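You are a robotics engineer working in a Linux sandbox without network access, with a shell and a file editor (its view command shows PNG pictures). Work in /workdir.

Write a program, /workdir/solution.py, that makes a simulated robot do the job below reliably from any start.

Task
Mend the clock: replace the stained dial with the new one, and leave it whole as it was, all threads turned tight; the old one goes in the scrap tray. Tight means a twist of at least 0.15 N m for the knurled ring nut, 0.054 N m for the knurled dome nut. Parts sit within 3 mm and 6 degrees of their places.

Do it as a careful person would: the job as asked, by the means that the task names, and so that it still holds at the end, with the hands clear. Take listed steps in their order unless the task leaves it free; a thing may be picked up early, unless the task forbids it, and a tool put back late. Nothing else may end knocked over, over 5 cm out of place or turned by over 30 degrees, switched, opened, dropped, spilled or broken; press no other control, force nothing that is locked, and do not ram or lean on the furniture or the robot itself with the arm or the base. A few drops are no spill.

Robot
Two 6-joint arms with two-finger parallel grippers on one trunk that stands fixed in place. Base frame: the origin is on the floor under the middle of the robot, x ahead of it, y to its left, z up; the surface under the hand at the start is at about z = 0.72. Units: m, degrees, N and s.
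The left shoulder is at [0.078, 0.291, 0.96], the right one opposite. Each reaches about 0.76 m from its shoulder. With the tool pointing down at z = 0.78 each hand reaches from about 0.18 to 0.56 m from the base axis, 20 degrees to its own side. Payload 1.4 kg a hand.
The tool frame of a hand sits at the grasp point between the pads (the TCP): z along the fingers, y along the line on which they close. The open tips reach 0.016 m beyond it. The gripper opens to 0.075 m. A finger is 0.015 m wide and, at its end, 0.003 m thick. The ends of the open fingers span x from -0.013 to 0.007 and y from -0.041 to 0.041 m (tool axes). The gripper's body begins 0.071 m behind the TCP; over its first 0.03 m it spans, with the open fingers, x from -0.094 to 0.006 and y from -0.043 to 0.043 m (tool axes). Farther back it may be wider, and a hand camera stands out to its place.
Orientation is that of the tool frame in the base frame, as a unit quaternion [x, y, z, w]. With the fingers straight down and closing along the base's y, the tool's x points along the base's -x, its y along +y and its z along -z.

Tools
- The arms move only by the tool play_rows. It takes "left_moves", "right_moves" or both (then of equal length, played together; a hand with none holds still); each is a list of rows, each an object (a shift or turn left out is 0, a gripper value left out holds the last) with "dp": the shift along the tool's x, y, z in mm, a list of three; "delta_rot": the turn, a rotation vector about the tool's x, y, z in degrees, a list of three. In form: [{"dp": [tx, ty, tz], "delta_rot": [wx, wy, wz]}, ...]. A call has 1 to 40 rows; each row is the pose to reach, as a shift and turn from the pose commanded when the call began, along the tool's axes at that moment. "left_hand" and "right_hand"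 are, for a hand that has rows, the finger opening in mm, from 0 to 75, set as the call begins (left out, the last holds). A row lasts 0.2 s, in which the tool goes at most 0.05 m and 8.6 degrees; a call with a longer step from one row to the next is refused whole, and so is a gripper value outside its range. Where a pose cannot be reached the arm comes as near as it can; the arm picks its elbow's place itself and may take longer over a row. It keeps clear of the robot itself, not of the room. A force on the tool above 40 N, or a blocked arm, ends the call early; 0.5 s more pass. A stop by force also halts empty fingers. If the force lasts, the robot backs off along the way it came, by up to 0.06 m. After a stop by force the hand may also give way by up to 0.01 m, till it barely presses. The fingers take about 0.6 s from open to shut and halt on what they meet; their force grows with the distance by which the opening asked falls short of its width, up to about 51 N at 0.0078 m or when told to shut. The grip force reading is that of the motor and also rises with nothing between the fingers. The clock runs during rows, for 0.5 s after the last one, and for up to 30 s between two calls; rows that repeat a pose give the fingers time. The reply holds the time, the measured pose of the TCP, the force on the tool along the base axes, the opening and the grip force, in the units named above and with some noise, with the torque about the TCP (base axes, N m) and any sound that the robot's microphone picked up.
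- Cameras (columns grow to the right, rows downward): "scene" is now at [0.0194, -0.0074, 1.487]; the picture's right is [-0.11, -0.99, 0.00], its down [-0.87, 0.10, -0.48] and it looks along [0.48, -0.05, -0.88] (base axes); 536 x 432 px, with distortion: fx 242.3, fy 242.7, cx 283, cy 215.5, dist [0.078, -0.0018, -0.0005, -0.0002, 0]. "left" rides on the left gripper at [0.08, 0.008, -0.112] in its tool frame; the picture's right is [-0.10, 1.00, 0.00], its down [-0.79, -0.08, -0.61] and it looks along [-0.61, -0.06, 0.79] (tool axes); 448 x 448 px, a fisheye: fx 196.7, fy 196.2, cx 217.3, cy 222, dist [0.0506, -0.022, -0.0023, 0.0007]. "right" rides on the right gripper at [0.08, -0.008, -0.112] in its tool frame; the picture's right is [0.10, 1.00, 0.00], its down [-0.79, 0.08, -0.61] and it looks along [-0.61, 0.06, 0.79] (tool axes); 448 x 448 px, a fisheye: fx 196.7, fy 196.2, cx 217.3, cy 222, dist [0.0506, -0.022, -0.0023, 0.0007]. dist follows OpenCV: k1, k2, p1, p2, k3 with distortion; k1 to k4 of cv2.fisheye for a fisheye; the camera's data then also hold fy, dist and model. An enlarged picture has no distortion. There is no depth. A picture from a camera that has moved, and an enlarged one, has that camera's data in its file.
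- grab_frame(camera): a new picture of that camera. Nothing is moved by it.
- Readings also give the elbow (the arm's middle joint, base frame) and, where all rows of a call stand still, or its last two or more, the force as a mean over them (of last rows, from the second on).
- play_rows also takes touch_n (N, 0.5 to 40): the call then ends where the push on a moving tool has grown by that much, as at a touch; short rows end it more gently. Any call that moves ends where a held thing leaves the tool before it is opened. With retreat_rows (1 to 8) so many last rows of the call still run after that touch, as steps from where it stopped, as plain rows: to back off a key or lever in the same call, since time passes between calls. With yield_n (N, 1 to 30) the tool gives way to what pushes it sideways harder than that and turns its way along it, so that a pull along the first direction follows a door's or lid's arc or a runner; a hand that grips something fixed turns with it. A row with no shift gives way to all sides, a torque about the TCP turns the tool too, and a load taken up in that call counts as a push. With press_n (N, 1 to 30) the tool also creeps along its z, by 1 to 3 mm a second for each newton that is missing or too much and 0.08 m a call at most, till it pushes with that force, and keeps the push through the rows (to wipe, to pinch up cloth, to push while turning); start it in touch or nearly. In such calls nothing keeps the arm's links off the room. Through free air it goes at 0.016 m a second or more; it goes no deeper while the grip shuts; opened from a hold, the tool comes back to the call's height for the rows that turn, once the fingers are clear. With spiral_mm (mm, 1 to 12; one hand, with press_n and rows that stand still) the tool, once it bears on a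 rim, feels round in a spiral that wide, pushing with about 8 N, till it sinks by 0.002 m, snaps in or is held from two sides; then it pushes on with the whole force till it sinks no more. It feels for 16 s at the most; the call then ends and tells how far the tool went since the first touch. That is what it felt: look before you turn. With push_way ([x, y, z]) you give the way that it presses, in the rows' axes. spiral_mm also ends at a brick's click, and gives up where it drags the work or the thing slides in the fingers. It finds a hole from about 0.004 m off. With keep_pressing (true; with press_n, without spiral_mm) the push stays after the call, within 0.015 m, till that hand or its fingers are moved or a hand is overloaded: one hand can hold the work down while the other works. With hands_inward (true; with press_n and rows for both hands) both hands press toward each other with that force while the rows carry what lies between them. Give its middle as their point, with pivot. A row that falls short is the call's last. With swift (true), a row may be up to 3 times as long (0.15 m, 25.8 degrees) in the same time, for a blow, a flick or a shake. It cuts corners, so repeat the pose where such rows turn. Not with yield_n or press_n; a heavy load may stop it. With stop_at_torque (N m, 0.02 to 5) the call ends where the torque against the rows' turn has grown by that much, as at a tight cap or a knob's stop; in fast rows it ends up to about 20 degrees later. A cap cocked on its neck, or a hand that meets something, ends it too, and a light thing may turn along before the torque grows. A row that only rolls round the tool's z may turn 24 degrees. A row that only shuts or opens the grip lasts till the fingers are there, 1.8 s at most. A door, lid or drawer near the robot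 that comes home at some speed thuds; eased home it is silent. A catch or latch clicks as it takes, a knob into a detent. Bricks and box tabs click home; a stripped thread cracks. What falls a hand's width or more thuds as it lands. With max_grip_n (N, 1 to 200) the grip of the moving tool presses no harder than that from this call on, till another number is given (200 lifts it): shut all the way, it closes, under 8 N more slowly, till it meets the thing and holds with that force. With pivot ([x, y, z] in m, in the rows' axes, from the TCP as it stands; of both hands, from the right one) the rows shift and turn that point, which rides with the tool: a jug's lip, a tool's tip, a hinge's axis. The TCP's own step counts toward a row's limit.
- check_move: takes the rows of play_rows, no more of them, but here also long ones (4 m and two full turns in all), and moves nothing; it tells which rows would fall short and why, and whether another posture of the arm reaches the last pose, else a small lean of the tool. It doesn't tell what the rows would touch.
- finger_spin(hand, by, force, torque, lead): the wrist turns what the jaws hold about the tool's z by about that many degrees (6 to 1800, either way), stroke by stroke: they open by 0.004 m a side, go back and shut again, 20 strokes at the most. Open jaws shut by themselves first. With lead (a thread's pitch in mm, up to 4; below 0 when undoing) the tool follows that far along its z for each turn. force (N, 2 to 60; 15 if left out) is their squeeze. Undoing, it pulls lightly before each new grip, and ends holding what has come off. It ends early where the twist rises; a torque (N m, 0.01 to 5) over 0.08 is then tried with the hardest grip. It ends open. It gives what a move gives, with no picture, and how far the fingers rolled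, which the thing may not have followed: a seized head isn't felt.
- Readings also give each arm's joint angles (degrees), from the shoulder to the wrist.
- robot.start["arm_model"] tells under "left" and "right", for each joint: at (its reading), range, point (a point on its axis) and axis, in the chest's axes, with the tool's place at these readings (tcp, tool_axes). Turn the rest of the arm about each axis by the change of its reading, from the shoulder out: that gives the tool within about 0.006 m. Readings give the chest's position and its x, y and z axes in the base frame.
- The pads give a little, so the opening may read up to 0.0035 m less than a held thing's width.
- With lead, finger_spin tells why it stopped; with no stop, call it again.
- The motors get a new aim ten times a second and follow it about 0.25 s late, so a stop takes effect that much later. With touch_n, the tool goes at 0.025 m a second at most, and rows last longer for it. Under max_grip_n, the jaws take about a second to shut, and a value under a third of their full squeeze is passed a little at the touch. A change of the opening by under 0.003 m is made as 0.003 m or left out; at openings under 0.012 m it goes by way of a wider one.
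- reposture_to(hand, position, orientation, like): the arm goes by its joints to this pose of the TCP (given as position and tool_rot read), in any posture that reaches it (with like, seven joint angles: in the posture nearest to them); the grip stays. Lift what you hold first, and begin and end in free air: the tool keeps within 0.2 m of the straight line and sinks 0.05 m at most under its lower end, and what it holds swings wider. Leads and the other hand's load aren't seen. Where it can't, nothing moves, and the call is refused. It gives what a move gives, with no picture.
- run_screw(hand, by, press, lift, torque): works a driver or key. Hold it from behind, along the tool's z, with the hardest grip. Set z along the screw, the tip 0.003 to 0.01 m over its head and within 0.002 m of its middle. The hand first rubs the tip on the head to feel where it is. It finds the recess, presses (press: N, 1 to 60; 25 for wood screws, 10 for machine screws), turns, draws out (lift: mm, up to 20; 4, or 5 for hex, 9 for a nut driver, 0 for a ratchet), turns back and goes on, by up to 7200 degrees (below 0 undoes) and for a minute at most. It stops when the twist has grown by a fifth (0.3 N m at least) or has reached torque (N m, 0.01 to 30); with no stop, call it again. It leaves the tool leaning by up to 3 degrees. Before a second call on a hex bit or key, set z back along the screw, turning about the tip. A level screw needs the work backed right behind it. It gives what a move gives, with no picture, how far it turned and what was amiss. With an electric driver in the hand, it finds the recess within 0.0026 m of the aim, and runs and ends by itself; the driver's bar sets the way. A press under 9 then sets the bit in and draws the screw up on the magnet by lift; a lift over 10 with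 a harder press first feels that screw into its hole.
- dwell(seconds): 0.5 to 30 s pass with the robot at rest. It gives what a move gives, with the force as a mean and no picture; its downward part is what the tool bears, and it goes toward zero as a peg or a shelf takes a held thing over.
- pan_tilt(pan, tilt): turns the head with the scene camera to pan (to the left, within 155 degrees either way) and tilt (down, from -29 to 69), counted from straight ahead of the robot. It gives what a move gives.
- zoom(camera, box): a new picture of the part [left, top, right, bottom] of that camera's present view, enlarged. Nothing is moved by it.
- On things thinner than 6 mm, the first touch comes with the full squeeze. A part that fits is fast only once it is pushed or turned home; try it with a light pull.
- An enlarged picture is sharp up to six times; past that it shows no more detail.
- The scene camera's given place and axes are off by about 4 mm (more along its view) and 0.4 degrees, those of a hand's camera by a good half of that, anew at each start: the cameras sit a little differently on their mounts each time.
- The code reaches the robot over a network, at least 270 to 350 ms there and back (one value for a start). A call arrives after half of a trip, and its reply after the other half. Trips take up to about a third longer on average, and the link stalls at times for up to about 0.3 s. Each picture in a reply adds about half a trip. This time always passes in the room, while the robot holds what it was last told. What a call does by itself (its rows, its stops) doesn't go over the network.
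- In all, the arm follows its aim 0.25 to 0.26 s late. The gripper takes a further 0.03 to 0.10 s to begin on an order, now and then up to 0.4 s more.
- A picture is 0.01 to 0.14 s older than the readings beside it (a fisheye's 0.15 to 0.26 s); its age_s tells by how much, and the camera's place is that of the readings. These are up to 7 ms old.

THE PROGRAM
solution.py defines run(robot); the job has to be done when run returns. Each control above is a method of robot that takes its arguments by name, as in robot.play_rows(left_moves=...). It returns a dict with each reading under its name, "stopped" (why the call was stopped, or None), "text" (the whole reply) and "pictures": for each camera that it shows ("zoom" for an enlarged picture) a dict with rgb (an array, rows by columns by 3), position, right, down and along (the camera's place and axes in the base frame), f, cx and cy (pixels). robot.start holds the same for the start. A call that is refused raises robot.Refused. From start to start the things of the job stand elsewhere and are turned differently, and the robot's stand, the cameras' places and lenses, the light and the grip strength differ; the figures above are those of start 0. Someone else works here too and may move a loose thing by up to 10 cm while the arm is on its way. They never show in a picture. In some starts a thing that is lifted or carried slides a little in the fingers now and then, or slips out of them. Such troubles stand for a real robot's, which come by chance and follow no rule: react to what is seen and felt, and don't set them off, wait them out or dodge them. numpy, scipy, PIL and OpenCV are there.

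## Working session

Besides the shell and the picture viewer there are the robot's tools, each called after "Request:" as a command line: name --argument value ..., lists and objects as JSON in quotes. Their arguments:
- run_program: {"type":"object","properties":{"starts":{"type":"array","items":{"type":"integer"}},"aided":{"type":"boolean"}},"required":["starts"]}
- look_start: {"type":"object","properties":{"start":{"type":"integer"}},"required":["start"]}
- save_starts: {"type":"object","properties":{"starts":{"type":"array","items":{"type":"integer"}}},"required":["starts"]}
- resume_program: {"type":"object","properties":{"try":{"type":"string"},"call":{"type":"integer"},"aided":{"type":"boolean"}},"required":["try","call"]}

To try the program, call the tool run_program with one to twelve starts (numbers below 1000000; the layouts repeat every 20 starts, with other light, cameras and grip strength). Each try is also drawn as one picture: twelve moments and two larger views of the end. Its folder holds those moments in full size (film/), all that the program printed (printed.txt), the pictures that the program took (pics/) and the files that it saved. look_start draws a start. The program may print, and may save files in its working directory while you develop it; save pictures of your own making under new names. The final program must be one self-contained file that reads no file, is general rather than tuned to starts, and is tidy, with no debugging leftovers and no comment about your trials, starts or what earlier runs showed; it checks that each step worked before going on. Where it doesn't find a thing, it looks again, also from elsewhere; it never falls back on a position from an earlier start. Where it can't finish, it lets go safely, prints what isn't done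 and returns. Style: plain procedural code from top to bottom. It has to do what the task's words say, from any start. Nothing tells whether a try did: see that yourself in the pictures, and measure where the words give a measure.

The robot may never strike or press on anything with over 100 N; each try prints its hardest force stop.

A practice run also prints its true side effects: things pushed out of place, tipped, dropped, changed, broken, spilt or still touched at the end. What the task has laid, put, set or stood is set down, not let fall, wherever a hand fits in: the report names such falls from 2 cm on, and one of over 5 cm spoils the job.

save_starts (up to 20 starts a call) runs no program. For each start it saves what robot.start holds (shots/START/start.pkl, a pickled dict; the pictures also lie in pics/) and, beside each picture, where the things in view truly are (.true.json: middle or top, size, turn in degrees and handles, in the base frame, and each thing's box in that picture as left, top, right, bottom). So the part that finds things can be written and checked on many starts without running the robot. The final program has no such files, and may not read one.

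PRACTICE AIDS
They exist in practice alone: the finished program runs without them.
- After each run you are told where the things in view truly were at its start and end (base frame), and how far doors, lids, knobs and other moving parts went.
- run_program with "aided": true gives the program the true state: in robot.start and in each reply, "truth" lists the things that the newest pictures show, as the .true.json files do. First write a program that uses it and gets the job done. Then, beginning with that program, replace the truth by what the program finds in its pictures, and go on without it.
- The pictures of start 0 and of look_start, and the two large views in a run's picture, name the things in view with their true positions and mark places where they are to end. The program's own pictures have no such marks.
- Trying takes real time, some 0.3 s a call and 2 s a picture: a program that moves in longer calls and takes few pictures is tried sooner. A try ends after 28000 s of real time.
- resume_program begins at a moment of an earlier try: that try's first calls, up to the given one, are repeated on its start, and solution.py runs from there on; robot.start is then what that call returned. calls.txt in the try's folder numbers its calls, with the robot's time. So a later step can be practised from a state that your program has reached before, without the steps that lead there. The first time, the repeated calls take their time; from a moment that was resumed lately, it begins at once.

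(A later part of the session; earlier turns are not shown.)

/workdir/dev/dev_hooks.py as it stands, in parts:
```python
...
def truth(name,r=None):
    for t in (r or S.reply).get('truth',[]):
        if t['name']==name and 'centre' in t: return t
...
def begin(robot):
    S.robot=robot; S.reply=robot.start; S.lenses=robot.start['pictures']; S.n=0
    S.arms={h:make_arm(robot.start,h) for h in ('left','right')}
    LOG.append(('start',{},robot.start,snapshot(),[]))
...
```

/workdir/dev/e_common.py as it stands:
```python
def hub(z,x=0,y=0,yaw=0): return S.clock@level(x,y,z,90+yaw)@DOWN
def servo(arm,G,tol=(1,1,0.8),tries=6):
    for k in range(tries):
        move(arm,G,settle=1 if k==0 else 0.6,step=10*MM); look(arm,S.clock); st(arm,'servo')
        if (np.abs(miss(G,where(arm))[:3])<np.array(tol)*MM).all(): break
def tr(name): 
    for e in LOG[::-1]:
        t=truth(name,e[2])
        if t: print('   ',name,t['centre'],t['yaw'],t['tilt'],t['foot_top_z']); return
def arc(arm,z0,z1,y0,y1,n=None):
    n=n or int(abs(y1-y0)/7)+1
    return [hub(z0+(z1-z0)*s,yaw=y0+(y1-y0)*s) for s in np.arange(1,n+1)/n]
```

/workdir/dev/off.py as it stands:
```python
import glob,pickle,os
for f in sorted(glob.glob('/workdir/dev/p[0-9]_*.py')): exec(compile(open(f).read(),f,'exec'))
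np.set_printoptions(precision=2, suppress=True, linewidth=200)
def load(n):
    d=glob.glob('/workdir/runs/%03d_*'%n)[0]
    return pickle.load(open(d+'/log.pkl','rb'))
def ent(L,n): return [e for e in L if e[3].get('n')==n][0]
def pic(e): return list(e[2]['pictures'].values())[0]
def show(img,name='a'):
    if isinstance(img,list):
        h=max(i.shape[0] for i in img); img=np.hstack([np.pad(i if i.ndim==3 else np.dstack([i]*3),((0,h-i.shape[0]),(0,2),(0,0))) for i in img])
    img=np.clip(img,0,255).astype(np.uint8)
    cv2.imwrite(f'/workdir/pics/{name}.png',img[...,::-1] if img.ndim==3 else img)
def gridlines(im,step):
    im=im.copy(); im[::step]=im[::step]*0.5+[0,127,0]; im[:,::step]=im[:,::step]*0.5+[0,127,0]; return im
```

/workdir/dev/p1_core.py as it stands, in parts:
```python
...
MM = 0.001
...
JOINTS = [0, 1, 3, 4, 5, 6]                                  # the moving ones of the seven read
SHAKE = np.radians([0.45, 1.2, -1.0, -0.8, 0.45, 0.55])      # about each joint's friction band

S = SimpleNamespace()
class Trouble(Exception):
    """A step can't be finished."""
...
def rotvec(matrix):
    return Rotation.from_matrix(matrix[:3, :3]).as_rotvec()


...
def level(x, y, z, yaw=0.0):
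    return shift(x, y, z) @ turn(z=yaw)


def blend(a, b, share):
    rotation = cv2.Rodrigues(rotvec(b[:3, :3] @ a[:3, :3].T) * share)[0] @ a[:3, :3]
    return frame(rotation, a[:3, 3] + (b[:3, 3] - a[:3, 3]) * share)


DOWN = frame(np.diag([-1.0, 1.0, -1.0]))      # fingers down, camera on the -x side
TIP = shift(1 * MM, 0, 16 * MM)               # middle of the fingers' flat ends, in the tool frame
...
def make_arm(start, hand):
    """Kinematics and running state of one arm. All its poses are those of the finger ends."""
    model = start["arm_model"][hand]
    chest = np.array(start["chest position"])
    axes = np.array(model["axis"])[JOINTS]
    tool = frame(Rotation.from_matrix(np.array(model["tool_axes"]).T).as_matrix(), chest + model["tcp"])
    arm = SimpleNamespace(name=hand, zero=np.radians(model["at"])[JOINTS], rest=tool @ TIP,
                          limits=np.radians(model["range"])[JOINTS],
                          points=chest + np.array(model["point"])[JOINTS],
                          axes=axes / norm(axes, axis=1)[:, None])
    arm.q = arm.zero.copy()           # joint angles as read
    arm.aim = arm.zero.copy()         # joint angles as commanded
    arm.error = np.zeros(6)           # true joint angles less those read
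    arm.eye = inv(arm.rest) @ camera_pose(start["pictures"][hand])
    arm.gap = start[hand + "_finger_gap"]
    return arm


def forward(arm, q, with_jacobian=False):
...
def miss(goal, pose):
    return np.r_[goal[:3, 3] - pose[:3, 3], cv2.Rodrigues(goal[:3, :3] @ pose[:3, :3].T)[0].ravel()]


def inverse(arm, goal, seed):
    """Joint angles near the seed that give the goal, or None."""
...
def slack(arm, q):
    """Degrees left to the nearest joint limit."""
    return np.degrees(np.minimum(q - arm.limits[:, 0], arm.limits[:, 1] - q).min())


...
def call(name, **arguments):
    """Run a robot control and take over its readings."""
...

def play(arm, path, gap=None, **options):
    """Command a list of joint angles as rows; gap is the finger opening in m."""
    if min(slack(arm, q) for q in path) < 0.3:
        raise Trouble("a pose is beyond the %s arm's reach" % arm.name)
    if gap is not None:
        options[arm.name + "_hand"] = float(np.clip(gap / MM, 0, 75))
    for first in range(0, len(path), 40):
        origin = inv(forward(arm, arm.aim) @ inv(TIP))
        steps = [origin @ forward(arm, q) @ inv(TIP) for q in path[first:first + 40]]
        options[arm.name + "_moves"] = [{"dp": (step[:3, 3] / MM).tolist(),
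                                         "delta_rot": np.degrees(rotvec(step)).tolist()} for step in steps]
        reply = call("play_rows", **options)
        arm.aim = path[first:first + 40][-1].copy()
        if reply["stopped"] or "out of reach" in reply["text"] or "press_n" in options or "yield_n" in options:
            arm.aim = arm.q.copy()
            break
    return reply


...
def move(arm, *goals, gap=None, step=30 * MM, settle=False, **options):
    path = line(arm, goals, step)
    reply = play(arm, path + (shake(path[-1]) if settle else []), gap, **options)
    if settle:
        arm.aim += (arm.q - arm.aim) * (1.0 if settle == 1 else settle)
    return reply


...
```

View /workdir/start0/pics/000_scene.png

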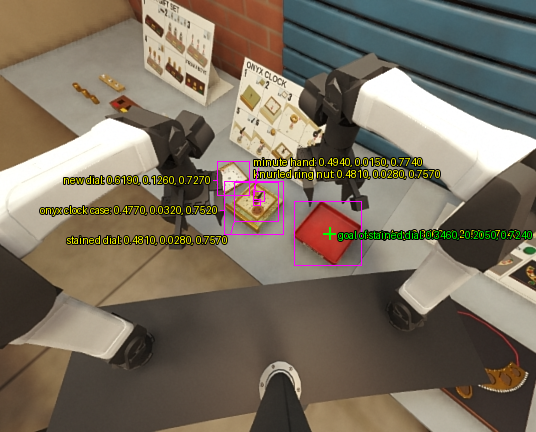

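```bash
cd /workdir; ls runs/012_start2 runs/012_start2/film; cat runs/012_start2/printed.txt | tail -60; python3 -c "
import json
d=json.load(open('shots/2/pics/000_scene.true.json'))
print(json.dumps(d)[:5000])"
```

```text
runs/012_start2:
calls.txt
ck_domeoff.pkl
ck_minute.pkl
film
film.png
log.pkl
pics
printed.txt
solution.py

runs/012_start2/film:
00_0s.png
01_25s.png
02_52s.png
03_80s.png
04_113s.png
05_149s.png
06_192s.png
07_245s.png
08_308s.png
09_397s.png
10_501s.png
11_608s.png
shut       n=177 t=366 tip [ 1.09  0.39 29.32] z [ 0.14 -0.1 ] yaw -70.2 gap 13.2 grip 15.1 F [-0.1, 0.1, 0.1] Tz -0.01
turned     n=179 t=373 tip [-1.06 -0.44 30.02] z [-0.87 -0.94] yaw 109.1 gap 13.0 grip 20.1 F [2.0, 3.4, 0.4] Tz -0.05
    knurled dome nut [0.42, -0.09, 0.787] 93.0 0 [0.781, 0.793]
servo      n=185 t=388 tip [ 0.09 -1.07 30.97] z [-0.05  0.1 ] yaw -70.1 gap 36.0 grip 0.0 F [-0.4, -0.2, 0.0] Tz 0.0
servo      n=187 t=392 tip [-1.04  1.57 29.35] z [-0.06  0.21] yaw -70.0 gap 36.0 grip 0.0 F [-1.6, -0.8, 0.1] Tz 0.01
servo      n=189 t=397 tip [ 1.49  0.52 28.48] z [-0.06 -0.06] yaw -70.3 gap 36.0 grip 0.0 F [-0.6, -0.8, -0.4] Tz 0.02
servo      n=191 t=402 tip [-0.44 -0.22 31.54] z [0.   0.22] yaw -70.0 gap 36.0 grip 0.1 F [-0.5, -0.6, 0.3] Tz 0.0
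servo      n=193 t=407 tip [-1.16  1.61 29.52] z [-0.11  0.12] yaw -69.8 gap 36.0 grip 0.0 F [0.9, 1.2, 0.4] Tz -0.02
servo      n=195 t=411 tip [ 0.46 -0.16 29.23] z [0.13 0.  ] yaw -70.0 gap 36.0 grip 0.0 F [-0.2, 0.6, -0.9] Tz -0.01
shut       n=197 t=415 tip [-0.03 -0.   29.33] z [ 0.03 -0.01] yaw -70.0 gap 13.2 grip 15.3 F [0.0, 1.1, -0.2] Tz 0.02
turned     n=199 t=422 tip [ 0.06 -0.11 30.05] z [-0.58 -1.38] yaw 108.8 gap 13.0 grip 19.9 F [4.8, 3.1, -3.0] Tz -0.07
    knurled dome nut [0.42, -0.09, 0.788] -88.0 0 [0.781, 0.794]
servo      n=205 t=436 tip [ 1.4  -0.26 29.52] z [-0.07 -0.14] yaw -70.3 gap 36.0 grip 0.0 F [-1.8, -0.5, 0.1] Tz 0.0
servo      n=207 t=441 tip [-0.55  1.98 30.57] z [-0.08  0.19] yaw -70.2 gap 36.0 grip 0.1 F [-3.3, -2.4, -0.2] Tz -0.03
servo      n=209 t=446 tip [-0.62  1.01 27.23] z [0.07 0.04] yaw -70.0 gap 36.0 grip 0.1 F [1.1, 0.9, -0.5] Tz 0.01
servo      n=211 t=451 tip [ 1.03 -1.03 30.56] z [ 0.03 -0.07] yaw -70.2 gap 36.0 grip 0.1 F [-2.0, -1.1, -0.4] Tz -0.03
shut       n=213 t=455 tip [ 0.34  0.15 31.05] z [-0.1   0.14] yaw -70.2 gap 13.2 grip 15.1 F [1.0, -0.4, -0.5] Tz -0.01
turned     n=215 t=462 tip [-0.34 -0.19 31.53] z [-0.62 -0.73] yaw 109.3 gap 13.0 grip 19.6 F [2.8, 2.3, 0.1] Tz -0.04
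    knurled dome nut [0.42, -0.09, 0.788] 93.0 0 [0.782, 0.794]
servo      n=221 t=476 tip [ 1.15 -0.13 31.34] z [0.05 0.1 ] yaw -69.7 gap 36.0 grip 0.0 F [-2.1, 0.7, 0.7] Tz 0.02
servo      n=223 t=481 tip [-0.61  2.29 30.85] z [-0.05  0.25] yaw -70.4 gap 36.0 grip 0.2 F [-2.3, -1.4, -0.1] Tz -0.02
servo      n=225 t=486 tip [-0.9  -2.17 26.87] z [ 0.05 -0.34] yaw -69.8 gap 36.0 grip 0.0 F [-0.2, 0.8, -1.1] Tz 0.0
servo      n=227 t=490 tip [ 0.35  0.03 31.01] z [ 0.03 -0.01] yaw -70.0 gap 36.0 grip 0.0 F [-2.3, -1.3, 0.2] Tz 0.02
shut       n=229 t=494 tip [-0.45 -0.12 31.68] z [-0.16 -0.13] yaw -70.0 gap 13.2 grip 15.2 F [-1.4, -0.7, 1.6] Tz -0.04
turned     n=231 t=501 tip [ 0.82  0.08 33.22] z [-0.68 -0.95] yaw 109.0 gap 13.0 grip 19.7 F [2.1, 2.1, -0.2] Tz -0.08
    knurled dome nut [0.42, -0.09, 0.79] -87.0 0 [0.783, 0.796]
servo      n=237 t=516 tip [ 0.83  1.33 30.59] z [-0.03  0.07] yaw -70.4 gap 36.0 grip 0.1 F [-0.2, 0.3, -1.3] Tz -0.02
servo      n=239 t=520 tip [ 0.03  1.25 32.16] z [-0.06  0.13] yaw -70.1 gap 36.0 grip 0.1 F [0.6, 0.1, -0.7] Tz 0.0
servo      n=241 t=525 tip [ 0.21  0.18 29.87] z [-0.26  0.1 ] yaw -70.0 gap 36.0 grip 0.1 F [-1.0, -2.4, -0.1] Tz 0.0
shut       n=243 t=529 tip [ 0.2   0.17 29.88] z [-0.23  0.1 ] yaw -70.0 gap 13.2 grip 15.5 F [-3.9, -1.6, -0.3] Tz -0.08
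turned     n=245 t=536 tip [ 2.75  0.82 32.9 ] z [-0.16 -0.73] yaw 108.6 gap 13.2 grip 20.1 F [0.4, 0.8, 0.6] Tz -0.13
    knurled dome nut [0.421, -0.09, 0.788] 55.0 0 [0.782, 0.794]
           n=251 t=544 tip [-6.28  1.39 59.8 ] z [0.01 0.34] yaw 1.1 gap 13.0 grip 20.2 F [3.8, 2.0, -0.1] Tz 0.03
== checkpoint domeoff call 253
           n=256 t=549 tip [122.38 -36.86  -2.  ] z [-0.21  1.15] yaw -0.1 gap 13.0 grip 20.0 F [0.8, 0.1, 0.9] Tz -0.01
   [258 play_rows t=554] ["stopped in row 15 (right hand): the force on the tool changed by as much as was asked; the commanded pose now lies on the row's line, as far along as the tool got"]
           n=259 t=554 tip [123.11 -39.31 -29.39] z [-0.07  0.61] yaw -0.0 gap 13.0 grip 19.9 F [0.5, 0.2, 1.5] Tz -0.02
    knurled dome nut [0.384, -0.213, 0.726] -53.0 0 [0.72, 0.732]
    knurled dome nut [0.384, -0.213, 0.726] -53.0 0 [0.72, 0.732]
servo      n=272 t=573 tip [ 0.7  -1.92 18.85] z [ 0.02 -0.65] yaw -0.1 gap 30.0 grip 0.0 F [1.1, 0.8, -1.8] Tz 0.0
servo      n=274 t=578 tip [ 1.27  1.09 14.9 ] z [ 0.04 -0.12] yaw -0.2 gap 30.0 grip 0.1 F [-1.5, -0.5, -1.5] Tz -0.02
servo      n=276 t=582 tip [ 2.7  -0.87 16.49] z [ 0.05 -0.02] yaw -0.1 gap 30.0 grip 0.0 F [-1.5, -0.3, -0.7] Tz 0.0
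servo      n=278 t=587 tip [-0.54  1.99 21.36] z [-0.1   0.42] yaw 0.0 gap 30.0 grip 0.2 F [-1.0, -0.3, -0.6] Tz -0.04
servo      n=280 t=592 tip [-0.06 -1.35 17.03] z [ 0.02 -0.23] yaw 0.1 gap 30.0 grip 0.1 F [-2.6, -1.1, 1.7] Tz 0.0
servo      n=282 t=597 tip [-0.51  1.77 18.55] z [-0.06  0.26] yaw -0.2 gap 30.0 grip 0.1 F [-1.4, 0.1, -0.5] Tz -0.03
== checkpoint minute call 282
shut       n=284 t=600 tip [-0.02  1.76 18.58] z [0.06 0.27] yaw -0.1 gap 11.8 grip 40.5 F [1.2, 0.1, 0.2] Tz 0.01
pull       n=287 t=602 tip [-0.03  1.75 18.56] z [0.04 0.26] yaw -0.1 gap 11.8 grip 40.6 F [0.0, -1.0, -0.3] Tz 0.04
[ 0.   -0.62 -0.17  0.88 -0.17 -0.1 ]
    minute hand [0.44, -0.09, 0.774] -90.0 0 [0.77, 0.778]
    onyx clock case [0.415, -0.09, 0.752] -90.0 0 [0.72, 0.784]
pull       n=289 t=604 tip [-0.03  1.76 18.56] z [0.06 0.26] yaw -0.1 gap 11.8 grip 40.4 F [1.7, 0.9, -3.6] Tz 0.0
[ 0.07 -1.32 -0.65  2.11 -0.17 -0.07]
    minute hand [0.44, -0.09, 0.774] -90.0 0 [0.77, 0.778]
    onyx clock case [0.415, -0.09, 0.752] -90.0 0 [0.72, 0.784]
   [290 play_rows t=607] ['heard: pop']
pull       n=291 t=607 tip [ 0.09  1.42 24.56] z [0.18 0.09] yaw -0.1 gap 11.8 grip 40.2 F [1.0, 0.7, -2.1] Tz 0.02
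[-0.   -1.53 -0.67  2.19 -0.2  -0.1 ]
    minute hand [0.44, -0.09, 0.78] -90.0 0 [0.776, 0.784]
    onyx clock case [0.415, -0.09, 0.752] -90.0 0 [0.72, 0.784]
{"time_s": 0.0, "things": [{"name": "new dial", "centre": [0.442, 0.132, 0.727], "size": [0.11, 0.11, 0.014], "yaw": 98.0, "tilt": 0, "foot_top_z": [0.72, 0.734], "box": [208, 212, 239, 247]}, {"name": "knurled ring nut", "centre": [0.42, -0.09, 0.757], "size": [0.024, 0.024, 0.007], "yaw": -90.0, "tilt": 0, "foot_top_z": [0.753, 0.76], "box": [278, 219, 285, 225]}, {"name": "hour hand", "centre": [0.432, -0.09, 0.765], "size": [0.016, 0.039, 0.008], "yaw": -90.0, "tilt": 0, "foot_top_z": [0.761, 0.769]}, {"name": "minute hand", "centre": [0.439, -0.09, 0.774], "size": [0.013, 0.052, 0.008], "yaw": -90.0, "tilt": 0, "foot_top_z": [0.77, 0.778]}, {"name": "knurled dome nut", "centre": [0.42, -0.09, 0.784], "size": [0.014, 0.014, 0.012], "yaw": -90.0, "tilt": 0, "foot_top_z": [0.778, 0.79]}, {"name": "stained dial", "centre": [0.42, -0.09, 0.757], "size": [0.11, 0.11, 0.014], "yaw": -90.0, "tilt": 0, "foot_top_z": [0.75, 0.764], "box": [265, 205, 300, 239]}, {"name": "scrap tray", "top": [0.49, -0.35, 0.724], "size": [0.162, 0.162], "yaw": -90.0}, {"name": "onyx clock case", "centre": [0.414, -0.09, 0.752], "size": [0.152, 0.152, 0.064], "yaw": -90.0, "tilt": 0, "foot_top_z": [0.72, 0.784], "box": [260, 204, 307, 249]}, {"name": "scrap tray", "centre": [0.49, -0.35, 0.734], "size": [0.17, 0.17, 0.028], "yaw": -90.0, "tilt": 0, "foot_top_z": [0.72, 0.748], "box": [322, 181, 372, 221]}, {"name": "rose attar vial", "centre": [0.41, 0.395, 0.75], "size": [0.024, 0.024, 0.06], "yaw": -78.0, "tilt": 0, "foot_top_z": [0.72, 0.78], "box": [131, 242, 147, 255]}, {"name": "leaflet", "centre": [0.691, 0.013, 0.853], "size": [0.42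, 0.193, 0.265], "yaw": -85.0, "tilt": 0, "foot_top_z": [0.72, 0.985], "box": [166, 98, 300, 194]}, {"name": "round gem", "centre": [0.42, -0.56, 0.726], "size": [0.02, 0.02, 0.012], "yaw": -90.0, "tilt": 0, "foot_top_z": [0.72, 0.733], "box": [398, 204, 404, 209]}, {"name": "khus attar vial", "centre": [0.36, 0.475, 0.75], "size": [0.024, 0.024, 0.06], "yaw": -55.0, "tilt": 0, "foot_top_z": [0.72, 0.78], "box": [99, 262, 120, 275]}]}
```

```bash
cd /workdir/dev; cat > e9.py <<'EOF'
def main(robot):
    import time
    begin(robot); L,R=S.arms['left'],S.arms['right']
    S.clock=level(0.42,-0.09,0.7535,-90)
    move(R,hub(0.15)); move(R,hub(0.09),settle=1)
    B=np.radians([0.3,1.15,0.75,0.6,0.4,0.45])
    a0=R.aim.copy(); q0=R.q.copy()
    print('stairs')
    for k in list(range(1,22))+list(range(20,-22,-1)):
        play(R,[a0+B*k*0.12]); print(k,np.degrees(R.q-q0),np.degrees(R.aim-R.q))
    move(R,hub(0.09),settle=1)
    print('pulses')
    for sign in (1,-1):
        for amp in np.arange(0.8,2.6,0.15):
            q=R.q.copy(); play(R,[q+sign*amp*B,q]); print(sign,'%.2f'%amp,np.degrees(R.q-q))
    print('pulses2')
    for sign in (1,-1):
        for amp in np.arange(0.8,2.0,0.1):
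            q=R.q.copy(); play(R,[q+sign*amp*B]*3+[q]); print(sign,'%.2f'%amp,np.degrees(R.q-q))
EOF
cat p1_core.py p2_vis.py dev_hooks.py e_common.py e9.py > ../solution.py
```

```text
(no output)
```

Request:
run_program --starts '[2]'

```text
start 2: the program ran to its end; ended at 147 s after 114 calls; force stops 0; side effects: none; picture: runs/013_start2/film.png
truly, at the start (base frame, m): new dial middle [0.442, 0.132, 0.727], turned 98.0 degrees; knurled ring nut middle [0.42, -0.09, 0.757], turned -90.0 degrees; hour hand middle [0.432, -0.09, 0.765], turned -90.0 degrees; minute hand middle [0.439, -0.09, 0.774], turned -90.0 degrees; knurled dome nut middle [0.42, -0.09, 0.784], turned -90.0 degrees; stained dial middle [0.42, -0.09, 0.757], turned -90.0 degrees; scrap tray top [0.49, -0.35, 0.724], turned -90.0 degrees; onyx clock case middle [0.414, -0.09, 0.752], turned -90.0 degrees; scrap tray middle [0.49, -0.35, 0.734], turned -90.0 degrees; rose attar vial middle [0.41, 0.395, 0.75], turned -78.0 degrees; leaflet middle [0.691, 0.013, 0.853], turned -85.0 degrees; round gem middle [0.42, -0.56, 0.726], turned -90.0 degrees; khus attar vial middle [0.36, 0.475, 0.75], turned -55.0 degrees
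truly, at the end (base frame, m): new dial middle [0.442, 0.132, 0.727], turned 98.0 degrees; knurled ring nut middle [0.42, -0.09, 0.757], turned -90.0 degrees; hour hand middle [0.432, -0.09, 0.765], turned -90.0 degrees; minute hand middle [0.439, -0.09, 0.774], turned -90.0 degrees; knurled dome nut middle [0.42, -0.09, 0.784], turned -90.0 degrees; stained dial middle [0.42, -0.09, 0.757], turned -90.0 degrees; scrap tray top [0.49, -0.35, 0.724], turned -90.0 degrees; onyx clock case middle [0.414, -0.09, 0.752], turned -90.0 degrees; scrap tray middle [0.49, -0.35, 0.734], turned -90.0 degrees; leaflet middle [0.691, 0.013, 0.853], turned -85.0 degrees; rose attar vial middle [0.41, 0.395, 0.75], turned -78.0 degrees; khus attar vial middle [0.36, 0.475, 0.75], turned -55.0 degrees
.67 -1.4  -1.5  -0.61 -0.61] [-0.11 -0.82 -0.22  0.2  -0.25 -0.36]
-19 [-0.52 -1.69 -1.89 -1.29 -0.63 -0.71] [-0.16 -0.93  0.18 -0.08 -0.28 -0.32]
-20 [-0.52 -1.7  -1.91 -1.4  -0.62 -0.71] [-0.2  -1.06  0.11 -0.04 -0.34 -0.37]
-21 [-0.72 -1.97 -1.99 -1.7  -0.91 -0.73] [-0.03 -0.93  0.1   0.19 -0.09 -0.4 ]
pulses
1 0.80 [ 0.09  0.13 -0.05  0.04  0.01  0.03]
1 0.95 [ 0.04  0.25  0.03 -0.2   0.    0.01]
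1 1.10 [ 0.04  0.13  0.59  0.02  0.   -0.02]
1 1.25 [-0.14 -0.02  0.67 -0.   -0.09 -0.11]
1 1.40 [ 0.13  0.1   0.31 -0.01  0.09  0.01]
1 1.55 [ 0.08  0.12  0.99 -0.21  0.11  0.03]
1 1.70 [-0.05  0.25  1.03 -0.01  0.18 -0.04]
1 1.85 [-0.13  0.35  0.45 -0.11  0.12 -0.39]
1 2.00 [-0.    0.62  0.44  0.22 -0.   -0.38]
1 2.15 [-0.1   0.67  0.18  0.21  0.18 -0.23]
1 2.30 [ 0.05  0.92  0.03  0.51  0.2  -0.25]
1 2.45 [ 0.03  1.13 -0.21  0.57  0.22 -0.12]
-1 0.80 [-0.01  0.09 -0.63 -0.09  0.01 -0.11]
-1 0.95 [ 0.07 -0.04  0.01 -0.11 -0.01 -0.4 ]
-1 1.10 [-0.04  0.05 -0.17 -0.3  -0.1  -0.18]
-1 1.25 [ 0.06 -0.01 -0.5  -0.2  -0.11 -0.48]
-1 1.40 [ 0.1  -0.1  -0.16 -0.25 -0.07 -0.24]
-1 1.55 [ 0.02 -0.02 -0.66  0.24 -0.21 -0.32]
-1 1.70 [-0.02 -0.07 -0.68 -0.09 -0.18 -0.15]
-1 1.85 [-0.01 -0.22 -0.24 -0.13 -0.11 -0.25]
-1 2.00 [-0.07 -0.13 -0.6  -0.14 -0.2  -0.4 ]
-1 2.15 [ 0.03 -0.29 -0.03 -0.35 -0.2  -0.28]
-1 2.30 [ 0.05 -0.73  0.15 -0.49 -0.09 -0.29]
-1 2.45 [-0.12 -0.39  0.3  -0.93 -0.19 -0.32]
pulses2
1 0.80 [-0.    0.42  0.37  0.01 -0.   -0.07]
1 0.90 [ 0.02  0.14  0.02  0.11 -0.01 -0.03]
1 1.00 [ 0.09  0.57 -0.11  0.31  0.07  0.03]
1 1.10 [-0.04  0.41  0.03  0.42  0.09 -0.01]
1 1.20 [ 0.05  0.52 -0.3   0.6   0.23 -0.02]
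1 1.30 [-0.09  0.91 -0.16  0.43  0.2  -0.27]
1 1.40 [0.03 0.74 0.33 0.06 0.05 0.02]
1 1.50 [-0.07  0.89 -0.24  0.3   0.13 -0.23]
1 1.60 [-0.02  0.96  0.37  0.72  0.2  -0.1 ]
1 1.70 [ 0.01  0.8  -0.07  0.54  0.17 -0.16]
1 1.80 [-0.    1.06  0.06  0.77  0.22 -0.14]
1 1.90 [ 0.09  0.84  1.1  -0.01  0.19  0.21]
-1 0.80 [ 0.07  0.08 -0.03 -0.51 -0.01 -0.09]
-1 0.90 [ 0.13 -0.06  0.16 -0.29  0.03  0.01]
-1 1.00 [-0.13 -0.35  0.42 -0.54 -0.2  -0.33]
-1 1.10 [-0.07 -0.3   0.08 -0.32 -0.09 -0.51]
-1 1.20 [ 0.08 -0.06 -0.46 -0.08 -0.11 -0.08]
-1 1.30 [ 0.1  -0.01 -0.48 -0.37 -0.13 -0.5 ]
-1 1.40 [ 0.02 -0.07 -0.26 -0.58 -0.1  -0.38]
-1 1.50 [ 0.05 -0.13  0.68 -0.81 -0.07 -0.34]
-1 1.60 [ 0.02 -0.65  1.07 -1.19 -0.13 -0.38]
-1 1.70 [-0.19 -0.9   0.76 -0.91 -0.11 -0.58]
-1 1.80 [-0.18 -0.2  -0.57 -0.16 -0.28 -0.51]
-1 1.90 [ 0.01 -0.35 -1.02  0.01 -0.22 -0.42]
```

```bash
cd /workdir; cat runs/013_start2/printed.txt
```

```text
stairs
1 [ 0.02  0.01 -0.03 -0.03 -0.    0.  ] [0.02 0.13 0.12 0.11 0.05 0.05]
2 [ 0.17  0.02  0.08 -0.03  0.07  0.09] [-0.1   0.26  0.1   0.17  0.03  0.02]
3 [ 0.07  0.01  0.09 -0.01 -0.   -0.02] [0.04 0.41 0.18 0.23 0.14 0.18]
4 [ 0.05  0.02  0.1  -0.01 -0.    0.01] [0.09 0.53 0.26 0.3  0.2  0.2 ]
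5 [ 0.12  0.12  0.32 -0.12  0.26  0.07] [ 0.06  0.57  0.13  0.48 -0.02  0.2 ]
6 [0.1  0.32 0.37 0.15 0.17 0.1 ] [0.11 0.51 0.17 0.29 0.12 0.22]
7 [ 0.08  0.34  0.58 -0.04  0.16  0.1 ] [0.17 0.63 0.05 0.54 0.17 0.28]
8 [0.12 0.73 0.9  0.26 0.19 0.28] [ 0.17  0.37 -0.18  0.31  0.19  0.15]
9 [0.14 0.75 0.86 0.23 0.19 0.29] [ 0.18  0.5  -0.05  0.42  0.25  0.2 ]
10 [0.21 0.76 0.82 0.23 0.17 0.2 ] [0.15 0.62 0.08 0.49 0.31 0.34]
11 [0.24 0.77 0.88 0.21 0.35 0.49] [0.15 0.74 0.11 0.59 0.18 0.1 ]
12 [0.25 1.12 0.88 0.46 0.3  0.49] [0.19 0.54 0.2  0.4  0.27 0.15]
13 [0.27 1.12 1.01 0.41 0.29 0.46] [0.2  0.68 0.16 0.53 0.33 0.24]
14 [0.39 1.15 1.   0.47 0.47 0.51] [0.12 0.78 0.26 0.54 0.2  0.25]
15 [0.36 1.34 1.02 0.5  0.39 0.46] [0.18 0.73 0.33 0.58 0.33 0.35]
16 [0.35 1.48 1.09 0.57 0.4  0.49] [0.23 0.73 0.35 0.58 0.37 0.38]
17 [0.48 1.8  1.09 0.9  0.6  0.99] [ 0.13  0.55  0.44  0.33  0.22 -0.07]
18 [0.49 1.97 1.21 0.94 0.58 0.99] [ 0.16  0.51  0.41  0.35  0.29 -0.02]
19 [0.51 1.98 1.19 0.92 0.56 1.  ] [0.17 0.64 0.52 0.45 0.35 0.03]
20 [0.48 2.08 1.31 1.   0.56 0.98] [0.24 0.68 0.49 0.44 0.4  0.1 ]
21 [0.58 2.64 1.3  1.58 0.77 0.99] [ 0.17  0.26  0.59 -0.07  0.24  0.14]
20 [0.57 2.63 1.29 1.59 0.77 0.98] [ 0.15  0.13  0.51 -0.15  0.19  0.1 ]
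19 [0.52 2.63 1.28 1.57 0.72 0.97] [ 0.16 -0.01  0.43 -0.21  0.19  0.06]
18 [0.57 2.6  1.27 1.47 0.8  0.99] [ 0.07 -0.12  0.35 -0.17  0.06 -0.02]
17 [0.5  2.6  1.27 1.17 0.69 1.  ] [ 0.12 -0.26  0.26  0.06  0.12 -0.08]
16 [0.53 2.6  1.26 1.25 0.78 1.01] [ 0.04 -0.39  0.18 -0.1  -0.01 -0.15]
15 [0.45 2.59 1.23 1.23 0.72 0.98] [ 0.09 -0.52  0.12 -0.15  0.   -0.17]
14 [0.36 2.54 1.03 0.89 0.7  0.99] [ 0.14 -0.61  0.23  0.12 -0.03 -0.23]
13 [0.34 2.58 0.99 1.   0.72 0.98] [ 0.12 -0.78  0.18 -0.06 -0.1  -0.28]
12 [0.49 2.57 0.82 0.84 0.75 0.78] [-0.06 -0.91  0.26  0.02 -0.17 -0.13]
11 [0.35 2.51 0.61 0.4  0.72 0.81] [ 0.04 -0.99  0.38  0.39 -0.19 -0.21]
10 [0.33 2.49 0.66 0.46 0.72 0.81] [ 0.03 -1.11  0.24  0.26 -0.24 -0.27]
9 [0.28 2.31 0.62 0.31 0.76 0.78] [ 0.05 -1.07  0.19  0.34 -0.33 -0.3 ]
8 [0.29 2.32 0.68 0.37 0.77 0.79] [ 0.   -1.21  0.04  0.21 -0.39 -0.36]
7 [0.27 2.24 0.44 0.42 0.78 0.78] [-0.02 -1.27  0.19  0.08 -0.45 -0.4 ]
6 [0.2  1.95 0.42 0.19 0.49 0.31] [ 0.01 -1.12  0.12  0.24 -0.2   0.01]
5 [0.22 1.96 0.41 0.25 0.48 0.32] [-0.04 -1.27  0.04  0.11 -0.24 -0.05]
4 [ 0.43  1.89 -0.07  0.32  0.59  0.37] [-0.29 -1.34  0.43 -0.03 -0.4  -0.16]
3 [ 0.28  1.56 -0.06  0.2   0.56  0.4 ] [-0.17 -1.15  0.33  0.02 -0.41 -0.24]
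2 [ 0.26  1.29 -0.05 -0.04  0.41  0.4 ] [-0.19 -1.01  0.23  0.18 -0.31 -0.29]
1 [ 0.25  1.28 -0.03 -0.02  0.41  0.39] [-0.21 -1.15  0.12  0.09 -0.36 -0.33]
0 [ 0.16  0.93 -0.05 -0.18  0.2   0.3 ] [-0.16 -0.93  0.05  0.18 -0.2  -0.3 ]
-1 [ 0.18  0.89 -0.07 -0.26  0.27  0.3 ] [-0.22 -1.03 -0.02  0.19 -0.32 -0.36]
-2 [ 0.17  0.89 -0.2  -0.1   0.25  0.29] [-0.24 -1.17  0.02 -0.04 -0.35 -0.4 ]
-3 [ 0.19  0.82 -0.31 -0.13  0.27  0.3 ] [-0.3  -1.24  0.04 -0.09 -0.42 -0.47]
-4 [ 0.01  0.72 -0.3  -0.23 -0.01  0.28] [-0.15 -1.27 -0.06 -0.05 -0.18 -0.5 ]
-5 [-0.01  0.37 -0.56 -0.49 -0.01 -0.03] [-0.17 -1.06  0.11  0.13 -0.23 -0.24]
-6 [ 0.05  0.13 -0.58 -0.6   0.06  0.01] [-0.27 -0.96  0.04  0.17 -0.35 -0.33]
-7 [ 0.01  0.11 -0.53 -0.53  0.06  0.01] [-0.27 -1.07 -0.1   0.03 -0.39 -0.39]
-8 [-0.18 -0.37 -0.59 -0.62 -0.21 -0.1 ] [-0.1  -0.74 -0.13  0.04 -0.17 -0.34]
-9 [-0.17 -0.56 -0.59 -0.72 -0.21 -0.02] [-0.16 -0.68 -0.22  0.07 -0.22 -0.47]
-10 [-0.17 -0.58 -0.61 -0.73 -0.2  -0.09] [-0.19 -0.8  -0.29  0.01 -0.28 -0.45]
-11 [-0.16 -0.6  -1.26 -0.56 -0.2  -0.02] [-0.23 -0.92  0.27 -0.23 -0.33 -0.57]
-12 [-0.18 -0.61 -1.29 -0.68 -0.18 -0.41] [-0.25 -1.05  0.21 -0.18 -0.39 -0.24]
-13 [-0.25 -0.82 -1.33 -1.01 -0.41 -0.39] [-0.22 -0.98  0.16  0.07 -0.21 -0.32]
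-14 [-0.33 -0.79 -1.3  -0.9  -0.42 -0.41] [-0.17 -1.14  0.04 -0.1  -0.25 -0.34]
-15 [-0.39 -1.01 -1.33 -1.05 -0.63 -0.39] [-0.15 -1.06 -0.02 -0.03 -0.09 -0.42]
-16 [-0.41 -1.11 -1.32 -1.04 -0.63 -0.4 ] [-0.17 -1.1  -0.12 -0.11 -0.13 -0.47]
-17 [-0.43 -1.61 -1.41 -1.52 -0.6  -0.41] [-0.18 -0.74 -0.12  0.29 -0.22 -0.51]
-18 [-0.54 -1.67 -1.4  -1.5  -0.61 -0.61] [-0.11 -0.82 -0.22  0.2  -0.25 -0.36]
-19 [-0.52 -1.69 -1.89 -1.29 -0.63 -0.71] [-0.16 -0.93  0.18 -0.08 -0.28 -0.32]
-20 [-0.52 -1.7  -1.91 -1.4  -0.62 -0.71] [-0.2  -1.06  0.11 -0.04 -0.34 -0.37]
-21 [-0.72 -1.97 -1.99 -1.7  -0.91 -0.73] [-0.03 -0.93  0.1   0.19 -0.09 -0.4 ]
pulses
1 0.80 [ 0.09  0.13 -0.05  0.04  0.01  0.03]
1 0.95 [ 0.04  0.25  0.03 -0.2   0.    0.01]
1 1.10 [ 0.04  0.13  0.59  0.02  0.   -0.02]
1 1.25 [-0.14 -0.02  0.67 -0.   -0.09 -0.11]
1 1.40 [ 0.13  0.1   0.31 -0.01  0.09  0.01]
1 1.55 [ 0.08  0.12  0.99 -0.21  0.11  0.03]
1 1.70 [-0.05  0.25  1.03 -0.01  0.18 -0.04]
1 1.85 [-0.13  0.35  0.45 -0.11  0.12 -0.39]
1 2.00 [-0.    0.62  0.44  0.22 -0.   -0.38]
1 2.15 [-0.1   0.67  0.18  0.21  0.18 -0.23]
1 2.30 [ 0.05  0.92  0.03  0.51  0.2  -0.25]
1 2.45 [ 0.03  1.13 -0.21  0.57  0.22 -0.12]
-1 0.80 [-0.01  0.09 -0.63 -0.09  0.01 -0.11]
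-1 0.95 [ 0.07 -0.04  0.01 -0.11 -0.01 -0.4 ]
-1 1.10 [-0.04  0.05 -0.17 -0.3  -0.1  -0.18]
-1 1.25 [ 0.06 -0.01 -0.5  -0.2  -0.11 -0.48]
-1 1.40 [ 0.1  -0.1  -0.16 -0.25 -0.07 -0.24]
-1 1.55 [ 0.02 -0.02 -0.66  0.24 -0.21 -0.32]
-1 1.70 [-0.02 -0.07 -0.68 -0.09 -0.18 -0.15]
-1 1.85 [-0.01 -0.22 -0.24 -0.13 -0.11 -0.25]
-1 2.00 [-0.07 -0.13 -0.6  -0.14 -0.2  -0.4 ]
-1 2.15 [ 0.03 -0.29 -0.03 -0.35 -0.2  -0.28]
-1 2.30 [ 0.05 -0.73  0.15 -0.49 -0.09 -0.29]
-1 2.45 [-0.12 -0.39  0.3  -0.93 -0.19 -0.32]
pulses2
1 0.80 [-0.    0.42  0.37  0.01 -0.   -0.07]
1 0.90 [ 0.02  0.14  0.02  0.11 -0.01 -0.03]
1 1.00 [ 0.09  0.57 -0.11  0.31  0.07  0.03]
1 1.10 [-0.04  0.41  0.03  0.42  0.09 -0.01]
1 1.20 [ 0.05  0.52 -0.3   0.6   0.23 -0.02]
1 1.30 [-0.09  0.91 -0.16  0.43  0.2  -0.27]
1 1.40 [0.03 0.74 0.33 0.06 0.05 0.02]
1 1.50 [-0.07  0.89 -0.24  0.3   0.13 -0.23]
1 1.60 [-0.02  0.96  0.37  0.72  0.2  -0.1 ]
1 1.70 [ 0.01  0.8  -0.07  0.54  0.17 -0.16]
1 1.80 [-0.    1.06  0.06  0.77  0.22 -0.14]
1 1.90 [ 0.09  0.84  1.1  -0.01  0.19  0.21]
-1 0.80 [ 0.07  0.08 -0.03 -0.51 -0.01 -0.09]
-1 0.90 [ 0.13 -0.06  0.16 -0.29  0.03  0.01]
-1 1.00 [-0.13 -0.35  0.42 -0.54 -0.2  -0.33]
-1 1.10 [-0.07 -0.3   0.08 -0.32 -0.09 -0.51]
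-1 1.20 [ 0.08 -0.06 -0.46 -0.08 -0.11 -0.08]
-1 1.30 [ 0.1  -0.01 -0.48 -0.37 -0.13 -0.5 ]
-1 1.40 [ 0.02 -0.07 -0.26 -0.58 -0.1  -0.38]
-1 1.50 [ 0.05 -0.13  0.68 -0.81 -0.07 -0.34]
-1 1.60 [ 0.02 -0.65  1.07 -1.19 -0.13 -0.38]
-1 1.70 [-0.19 -0.9   0.76 -0.91 -0.11 -0.58]
-1 1.80 [-0.18 -0.2  -0.57 -0.16 -0.28 -0.51]
-1 1.90 [ 0.01 -0.35 -1.02  0.01 -0.22 -0.42]
```

```bash
cd /workdir/dev; cat > a4.py <<'EOF'
from off import *
L=load(13)
rows=[]
for e in L[3:]:
    a=e[3]['arms']['right']; r=e[2]
    rows.append((a,r,e[1]))
T=[];G=[]
for i in range(len(rows)-1):
    a,r,kw=rows[i]; aim=rows[i+1][0].aim   # aim is updated after the call, so the next snapshot holds it
    P,J=forward(a,a.q,True)
    tcp=P@inv(TIP); F=np.array(r['right_force']); M=np.array(r['right_torque'])+np.cross(tcp[:3,3]-P[:3,3],F)
    T.append(J.T@np.r_[F,M]); G.append(aim-a.q)
T=np.array(T);G=np.array(G)
for j in range(6):
    A=np.c_[G[:62,j],np.ones(62)]; c=np.linalg.lstsq(A,T[:62,j],rcond=None)[0]
    print(j,c,'resid',np.std(A@c-T[:62,j]),'deg',np.degrees(np.std(A@c-T[:62,j])/abs(c[0])))
print(rows[10][1]['text'])
print(rows[-1][1]['text'])
EOF
python3 a4.py
```

```text
0 [-23.82   0.02] resid 0.17499737080453248 deg 0.420892753661946
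1 [-8.83  0.07] resid 0.3718903019292649 deg 2.4138781916354453
2 [-4.08  0.07] resid 0.741998455788653 deg 10.424540360212857
3 [-8.91 -0.  ] resid 0.6038942739585991 deg 3.885007930440982
4 [2.84 0.01] resid 0.07036862875547173 deg 1.419254674215802
5 [-6.82 -0.01] resid 0.06257775679400035 deg 0.5257182009986874
time_s: 17.8
left_position: [0.3164, 0.0938, 0.9456]
left_tool_rot: [0.003, 1.0, 0.004, -0.008]
left_force: [0.3, 0.5, -0.2]
left_torque: [0.02, 0.04, 0.01]
left_finger_gap: 0.075
left_grip_force: 0.0
left_joint angles: [34.4, 21.6, 0.0, 86.8, 72.6, 89.8, 34.1]
left_elbow: [0.1572, 0.234, 1.205]
right_position: [0.413, -0.0921, 0.8517]
right_tool_rot: [0.001, 1.0, -0.011, -0.016]
right_force: [0.2, 0.5, 0.6]
right_torque: [0.0, 0.03, 0.02]
right_finger_gap: 0.075
right_grip_force: 0.0
right_joint angles: [27.8, 46.2, 0.0, 69.6, 66.4, 90.4, 27.9]
right_elbow: [0.246, -0.2021, 1.143]
right joints allow a turn about the tool's z of: [90.0, -150.0]
chest position: [-0.0001, -0.0001, 0.96]
chest axes: [[1.0, 0.0, 0.0], [0.0, 1.0, 0.0], [0.0, 0.0, 1.0]]
head pan, tilt: [-10.5, 59.5]
time_s: 146.4
left_position: [0.3164, 0.0938, 0.9456]
left_tool_rot: [0.003, 1.0, 0.004, -0.008]
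left_force: [0.5, 0.9, -0.3]
left_torque: [0.01, 0.01, 0.02]
left_finger_gap: 0.075
left_grip_force: 0.1
left_joint angles: [34.4, 21.6, 0.0, 86.8, 72.6, 89.8, 34.1]
left_elbow: [0.1572, 0.234, 1.205]
right_position: [0.4042, -0.1062, 0.7937]
right_tool_rot: [-0.083, 0.994, -0.023, -0.061]
right_force: [-0.5, 0.4, 0.7]
right_torque: [-0.01, 0.03, 0.04]
right_finger_gap: 0.075
right_grip_force: 0.0
right_joint angles: [27.3, 53.4, 0.0, 71.5, 62.6, 89.8, 17.8]
right_elbow: [0.266, -0.1932, 1.1172]
right joints allow a turn about the tool's z of: [100.0, -140.0]
chest position: [-0.0001, -0.0001, 0.96]
chest axes: [[1.0, 0.0, 0.0], [0.0, 1.0, 0.0], [0.0, 0.0, 1.0]]
head pan, tilt: [-10.5, 59.5]
```

```bash
cd /workdir/dev; cp p1_core.py old_core.py; python3 - <<'EOF'
s=open('p1_core.py').read()
s=s.replace('''SHAKE = np.radians([0.45, 1.2, -1.0, -0.8, 0.45, 0.55])      # about each joint's friction band
''','''FRICTION = np.radians([0.18, 0.8, 0.25, 0.27, 0.27, 0.27])   # how far a moving joint trails its command
SHAKE = np.radians([0.45, 1.2, -1.0, -0.8, 0.45, 0.55])      # a tremble that keeps each joint from sticking
''')
s=s.replace('''    arm.aim = arm.zero.copy()         # joint angles as commanded
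''','''    arm.want = arm.zero.copy()        # joint angles as asked for
    arm.lean = np.zeros(6)            # share of each joint's friction that its command makes up for
    arm.aim = arm.zero.copy()         # joint angles as commanded
''')
i=s.index('def play(')
s=s[:i]+'''def play(arm, path, gap=None, tremble=0, **options):
    """Go through a list of joint angles; gap is the finger opening in m.

    The commands lead the joints by their friction. A fading tremble of so many rows at the end
    leaves each joint in the middle of its friction band instead.
    """
    if min(slack(arm, q) for q in path) < 1.5:
        raise Trouble("a pose is beyond the %s arm's reach" % arm.name)
    if gap is not None:
        options[arm.name + "_hand"] = float(np.clip(gap / MM, 0, 75))
    aims = []
    for q in path:
        arm.lean = np.clip(arm.lean + (q - arm.want) / np.radians(0.15), -1, 1)
        arm.want = q
        aims.append(q + arm.lean * FRICTION)
    if tremble:
        aims += [q + SHAKE * size * (-1) ** i for i, size in enumerate(np.linspace(1.9, 0.4, tremble))] + [q]
        arm.lean = np.zeros(6)
    for first in range(0, len(aims), 40):
        origin = inv(forward(arm, arm.aim) @ inv(TIP))
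        steps = [origin @ forward(arm, q) @ inv(TIP) for q in aims[first:first + 40]]
        options[arm.name + "_moves"] = [{"dp": (step[:3, 3] / MM).tolist(),
                                         "delta_rot": np.degrees(rotvec(step)).tolist()} for step in steps]
        reply = call("play_rows", **options)
        arm.aim = aims[first:first + 40][-1].copy()
        if reply["stopped"] or "out of reach" in reply["text"] or "press_n" in options:
            arm.aim, arm.want, arm.lean = arm.q.copy(), arm.q.copy(), np.zeros(6)
            break
    return reply


def line(arm, goals, step=30 * MM, spin=6.5):
    """Joint angles to ask for along straight lines through true poses."""
    q = arm.want + arm.error
    pose, path = forward(arm, q), []
    for goal in goals:
        error = miss(goal, pose)
        count = int(max(1, np.ceil(norm(error[:3]) / step), np.ceil(np.degrees(norm(error[3:])) / spin)))
        for i in range(count):
            q = inverse(arm, blend(pose, goal, (i + 1) / count), q)
            if q is None:
                raise Trouble("a pose is beyond the %s arm's reach" % arm.name)
            path.append(q - arm.error)
        pose = goal
    return path


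def move(arm, *goals, gap=None, step=30 * MM, spin=6.5, **options):
    return play(arm, line(arm, goals, step, spin), gap, **options)


def fingers(arm, gap, rows=4, **options):
    return play(arm, [arm.want] * rows, gap, **options)
'''
open('p1_core.py','w').write(s)
EOF
cat > e10.py <<'EOF'
def err(arm,tag):
    e=miss(forward(arm,arm.q),forward(arm,arm.want))
    rad=forward(arm,arm.q)[:2,3]-arm.points[0][:2]; rad/=norm(rad)
    print('%-8s'%tag,'rad,tan,z',np.array([e[:2]@rad,e[1]*rad[0]-e[0]*rad[1],e[2]])/MM,'q-want',np.degrees(arm.q-arm.want))
def main(robot):
    begin(robot); L,R=S.arms['left'],S.arms['right']
    t=truth('knurled dome nut',robot.start) or truth('stained dial',robot.start)
    c=t['centre']; S.clock=level(c[0],c[1],0.7535,t['yaw'])
    A,O=(L,R) if c[1]>0 else (R,L); sg=1 if O is L else -1
    move(O,level(0.3,sg*0.35,0.98)@DOWN)
    move(A,hub(0.15)); move(A,hub(0.07),tremble=14); err(A,'first')
    rng=np.random.default_rng(0)
    for n in (14,8):
        for k in range(5):
            move(A,hub(0.07,*rng.uniform(-0.004,0.004,2)),hub(0.07),tremble=n); err(A,'shake%d'%n)
    for k in range(3):
        move(A,hub(0.08),tremble=14); err(A,'shake')
        move(A,hub(0.074),step=2*MM); err(A,'down6')
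        move(A,hub(0.06),step=3*MM); err(A,'down14')
        move(A,hub(0.08),step=3*MM); err(A,'up20')
    y0=np.degrees(A.q[5])*(1 if A is R else -1)
    for spin,sw in ((6.5,False),(18,True)):
        for k in range(3):
            move(A,hub(0.07,yaw=y0),hub(0.07,yaw=y0+100),spin=spin,swift=sw); err(A,'ccw')
            move(A,hub(0.07,yaw=y0),hub(0.07,yaw=y0-100),spin=spin,swift=sw); err(A,'cw')
EOF
cat p1_core.py p2_vis.py dev_hooks.py e_common.py e10.py > ../solution.py
```

```text
(no output)
```

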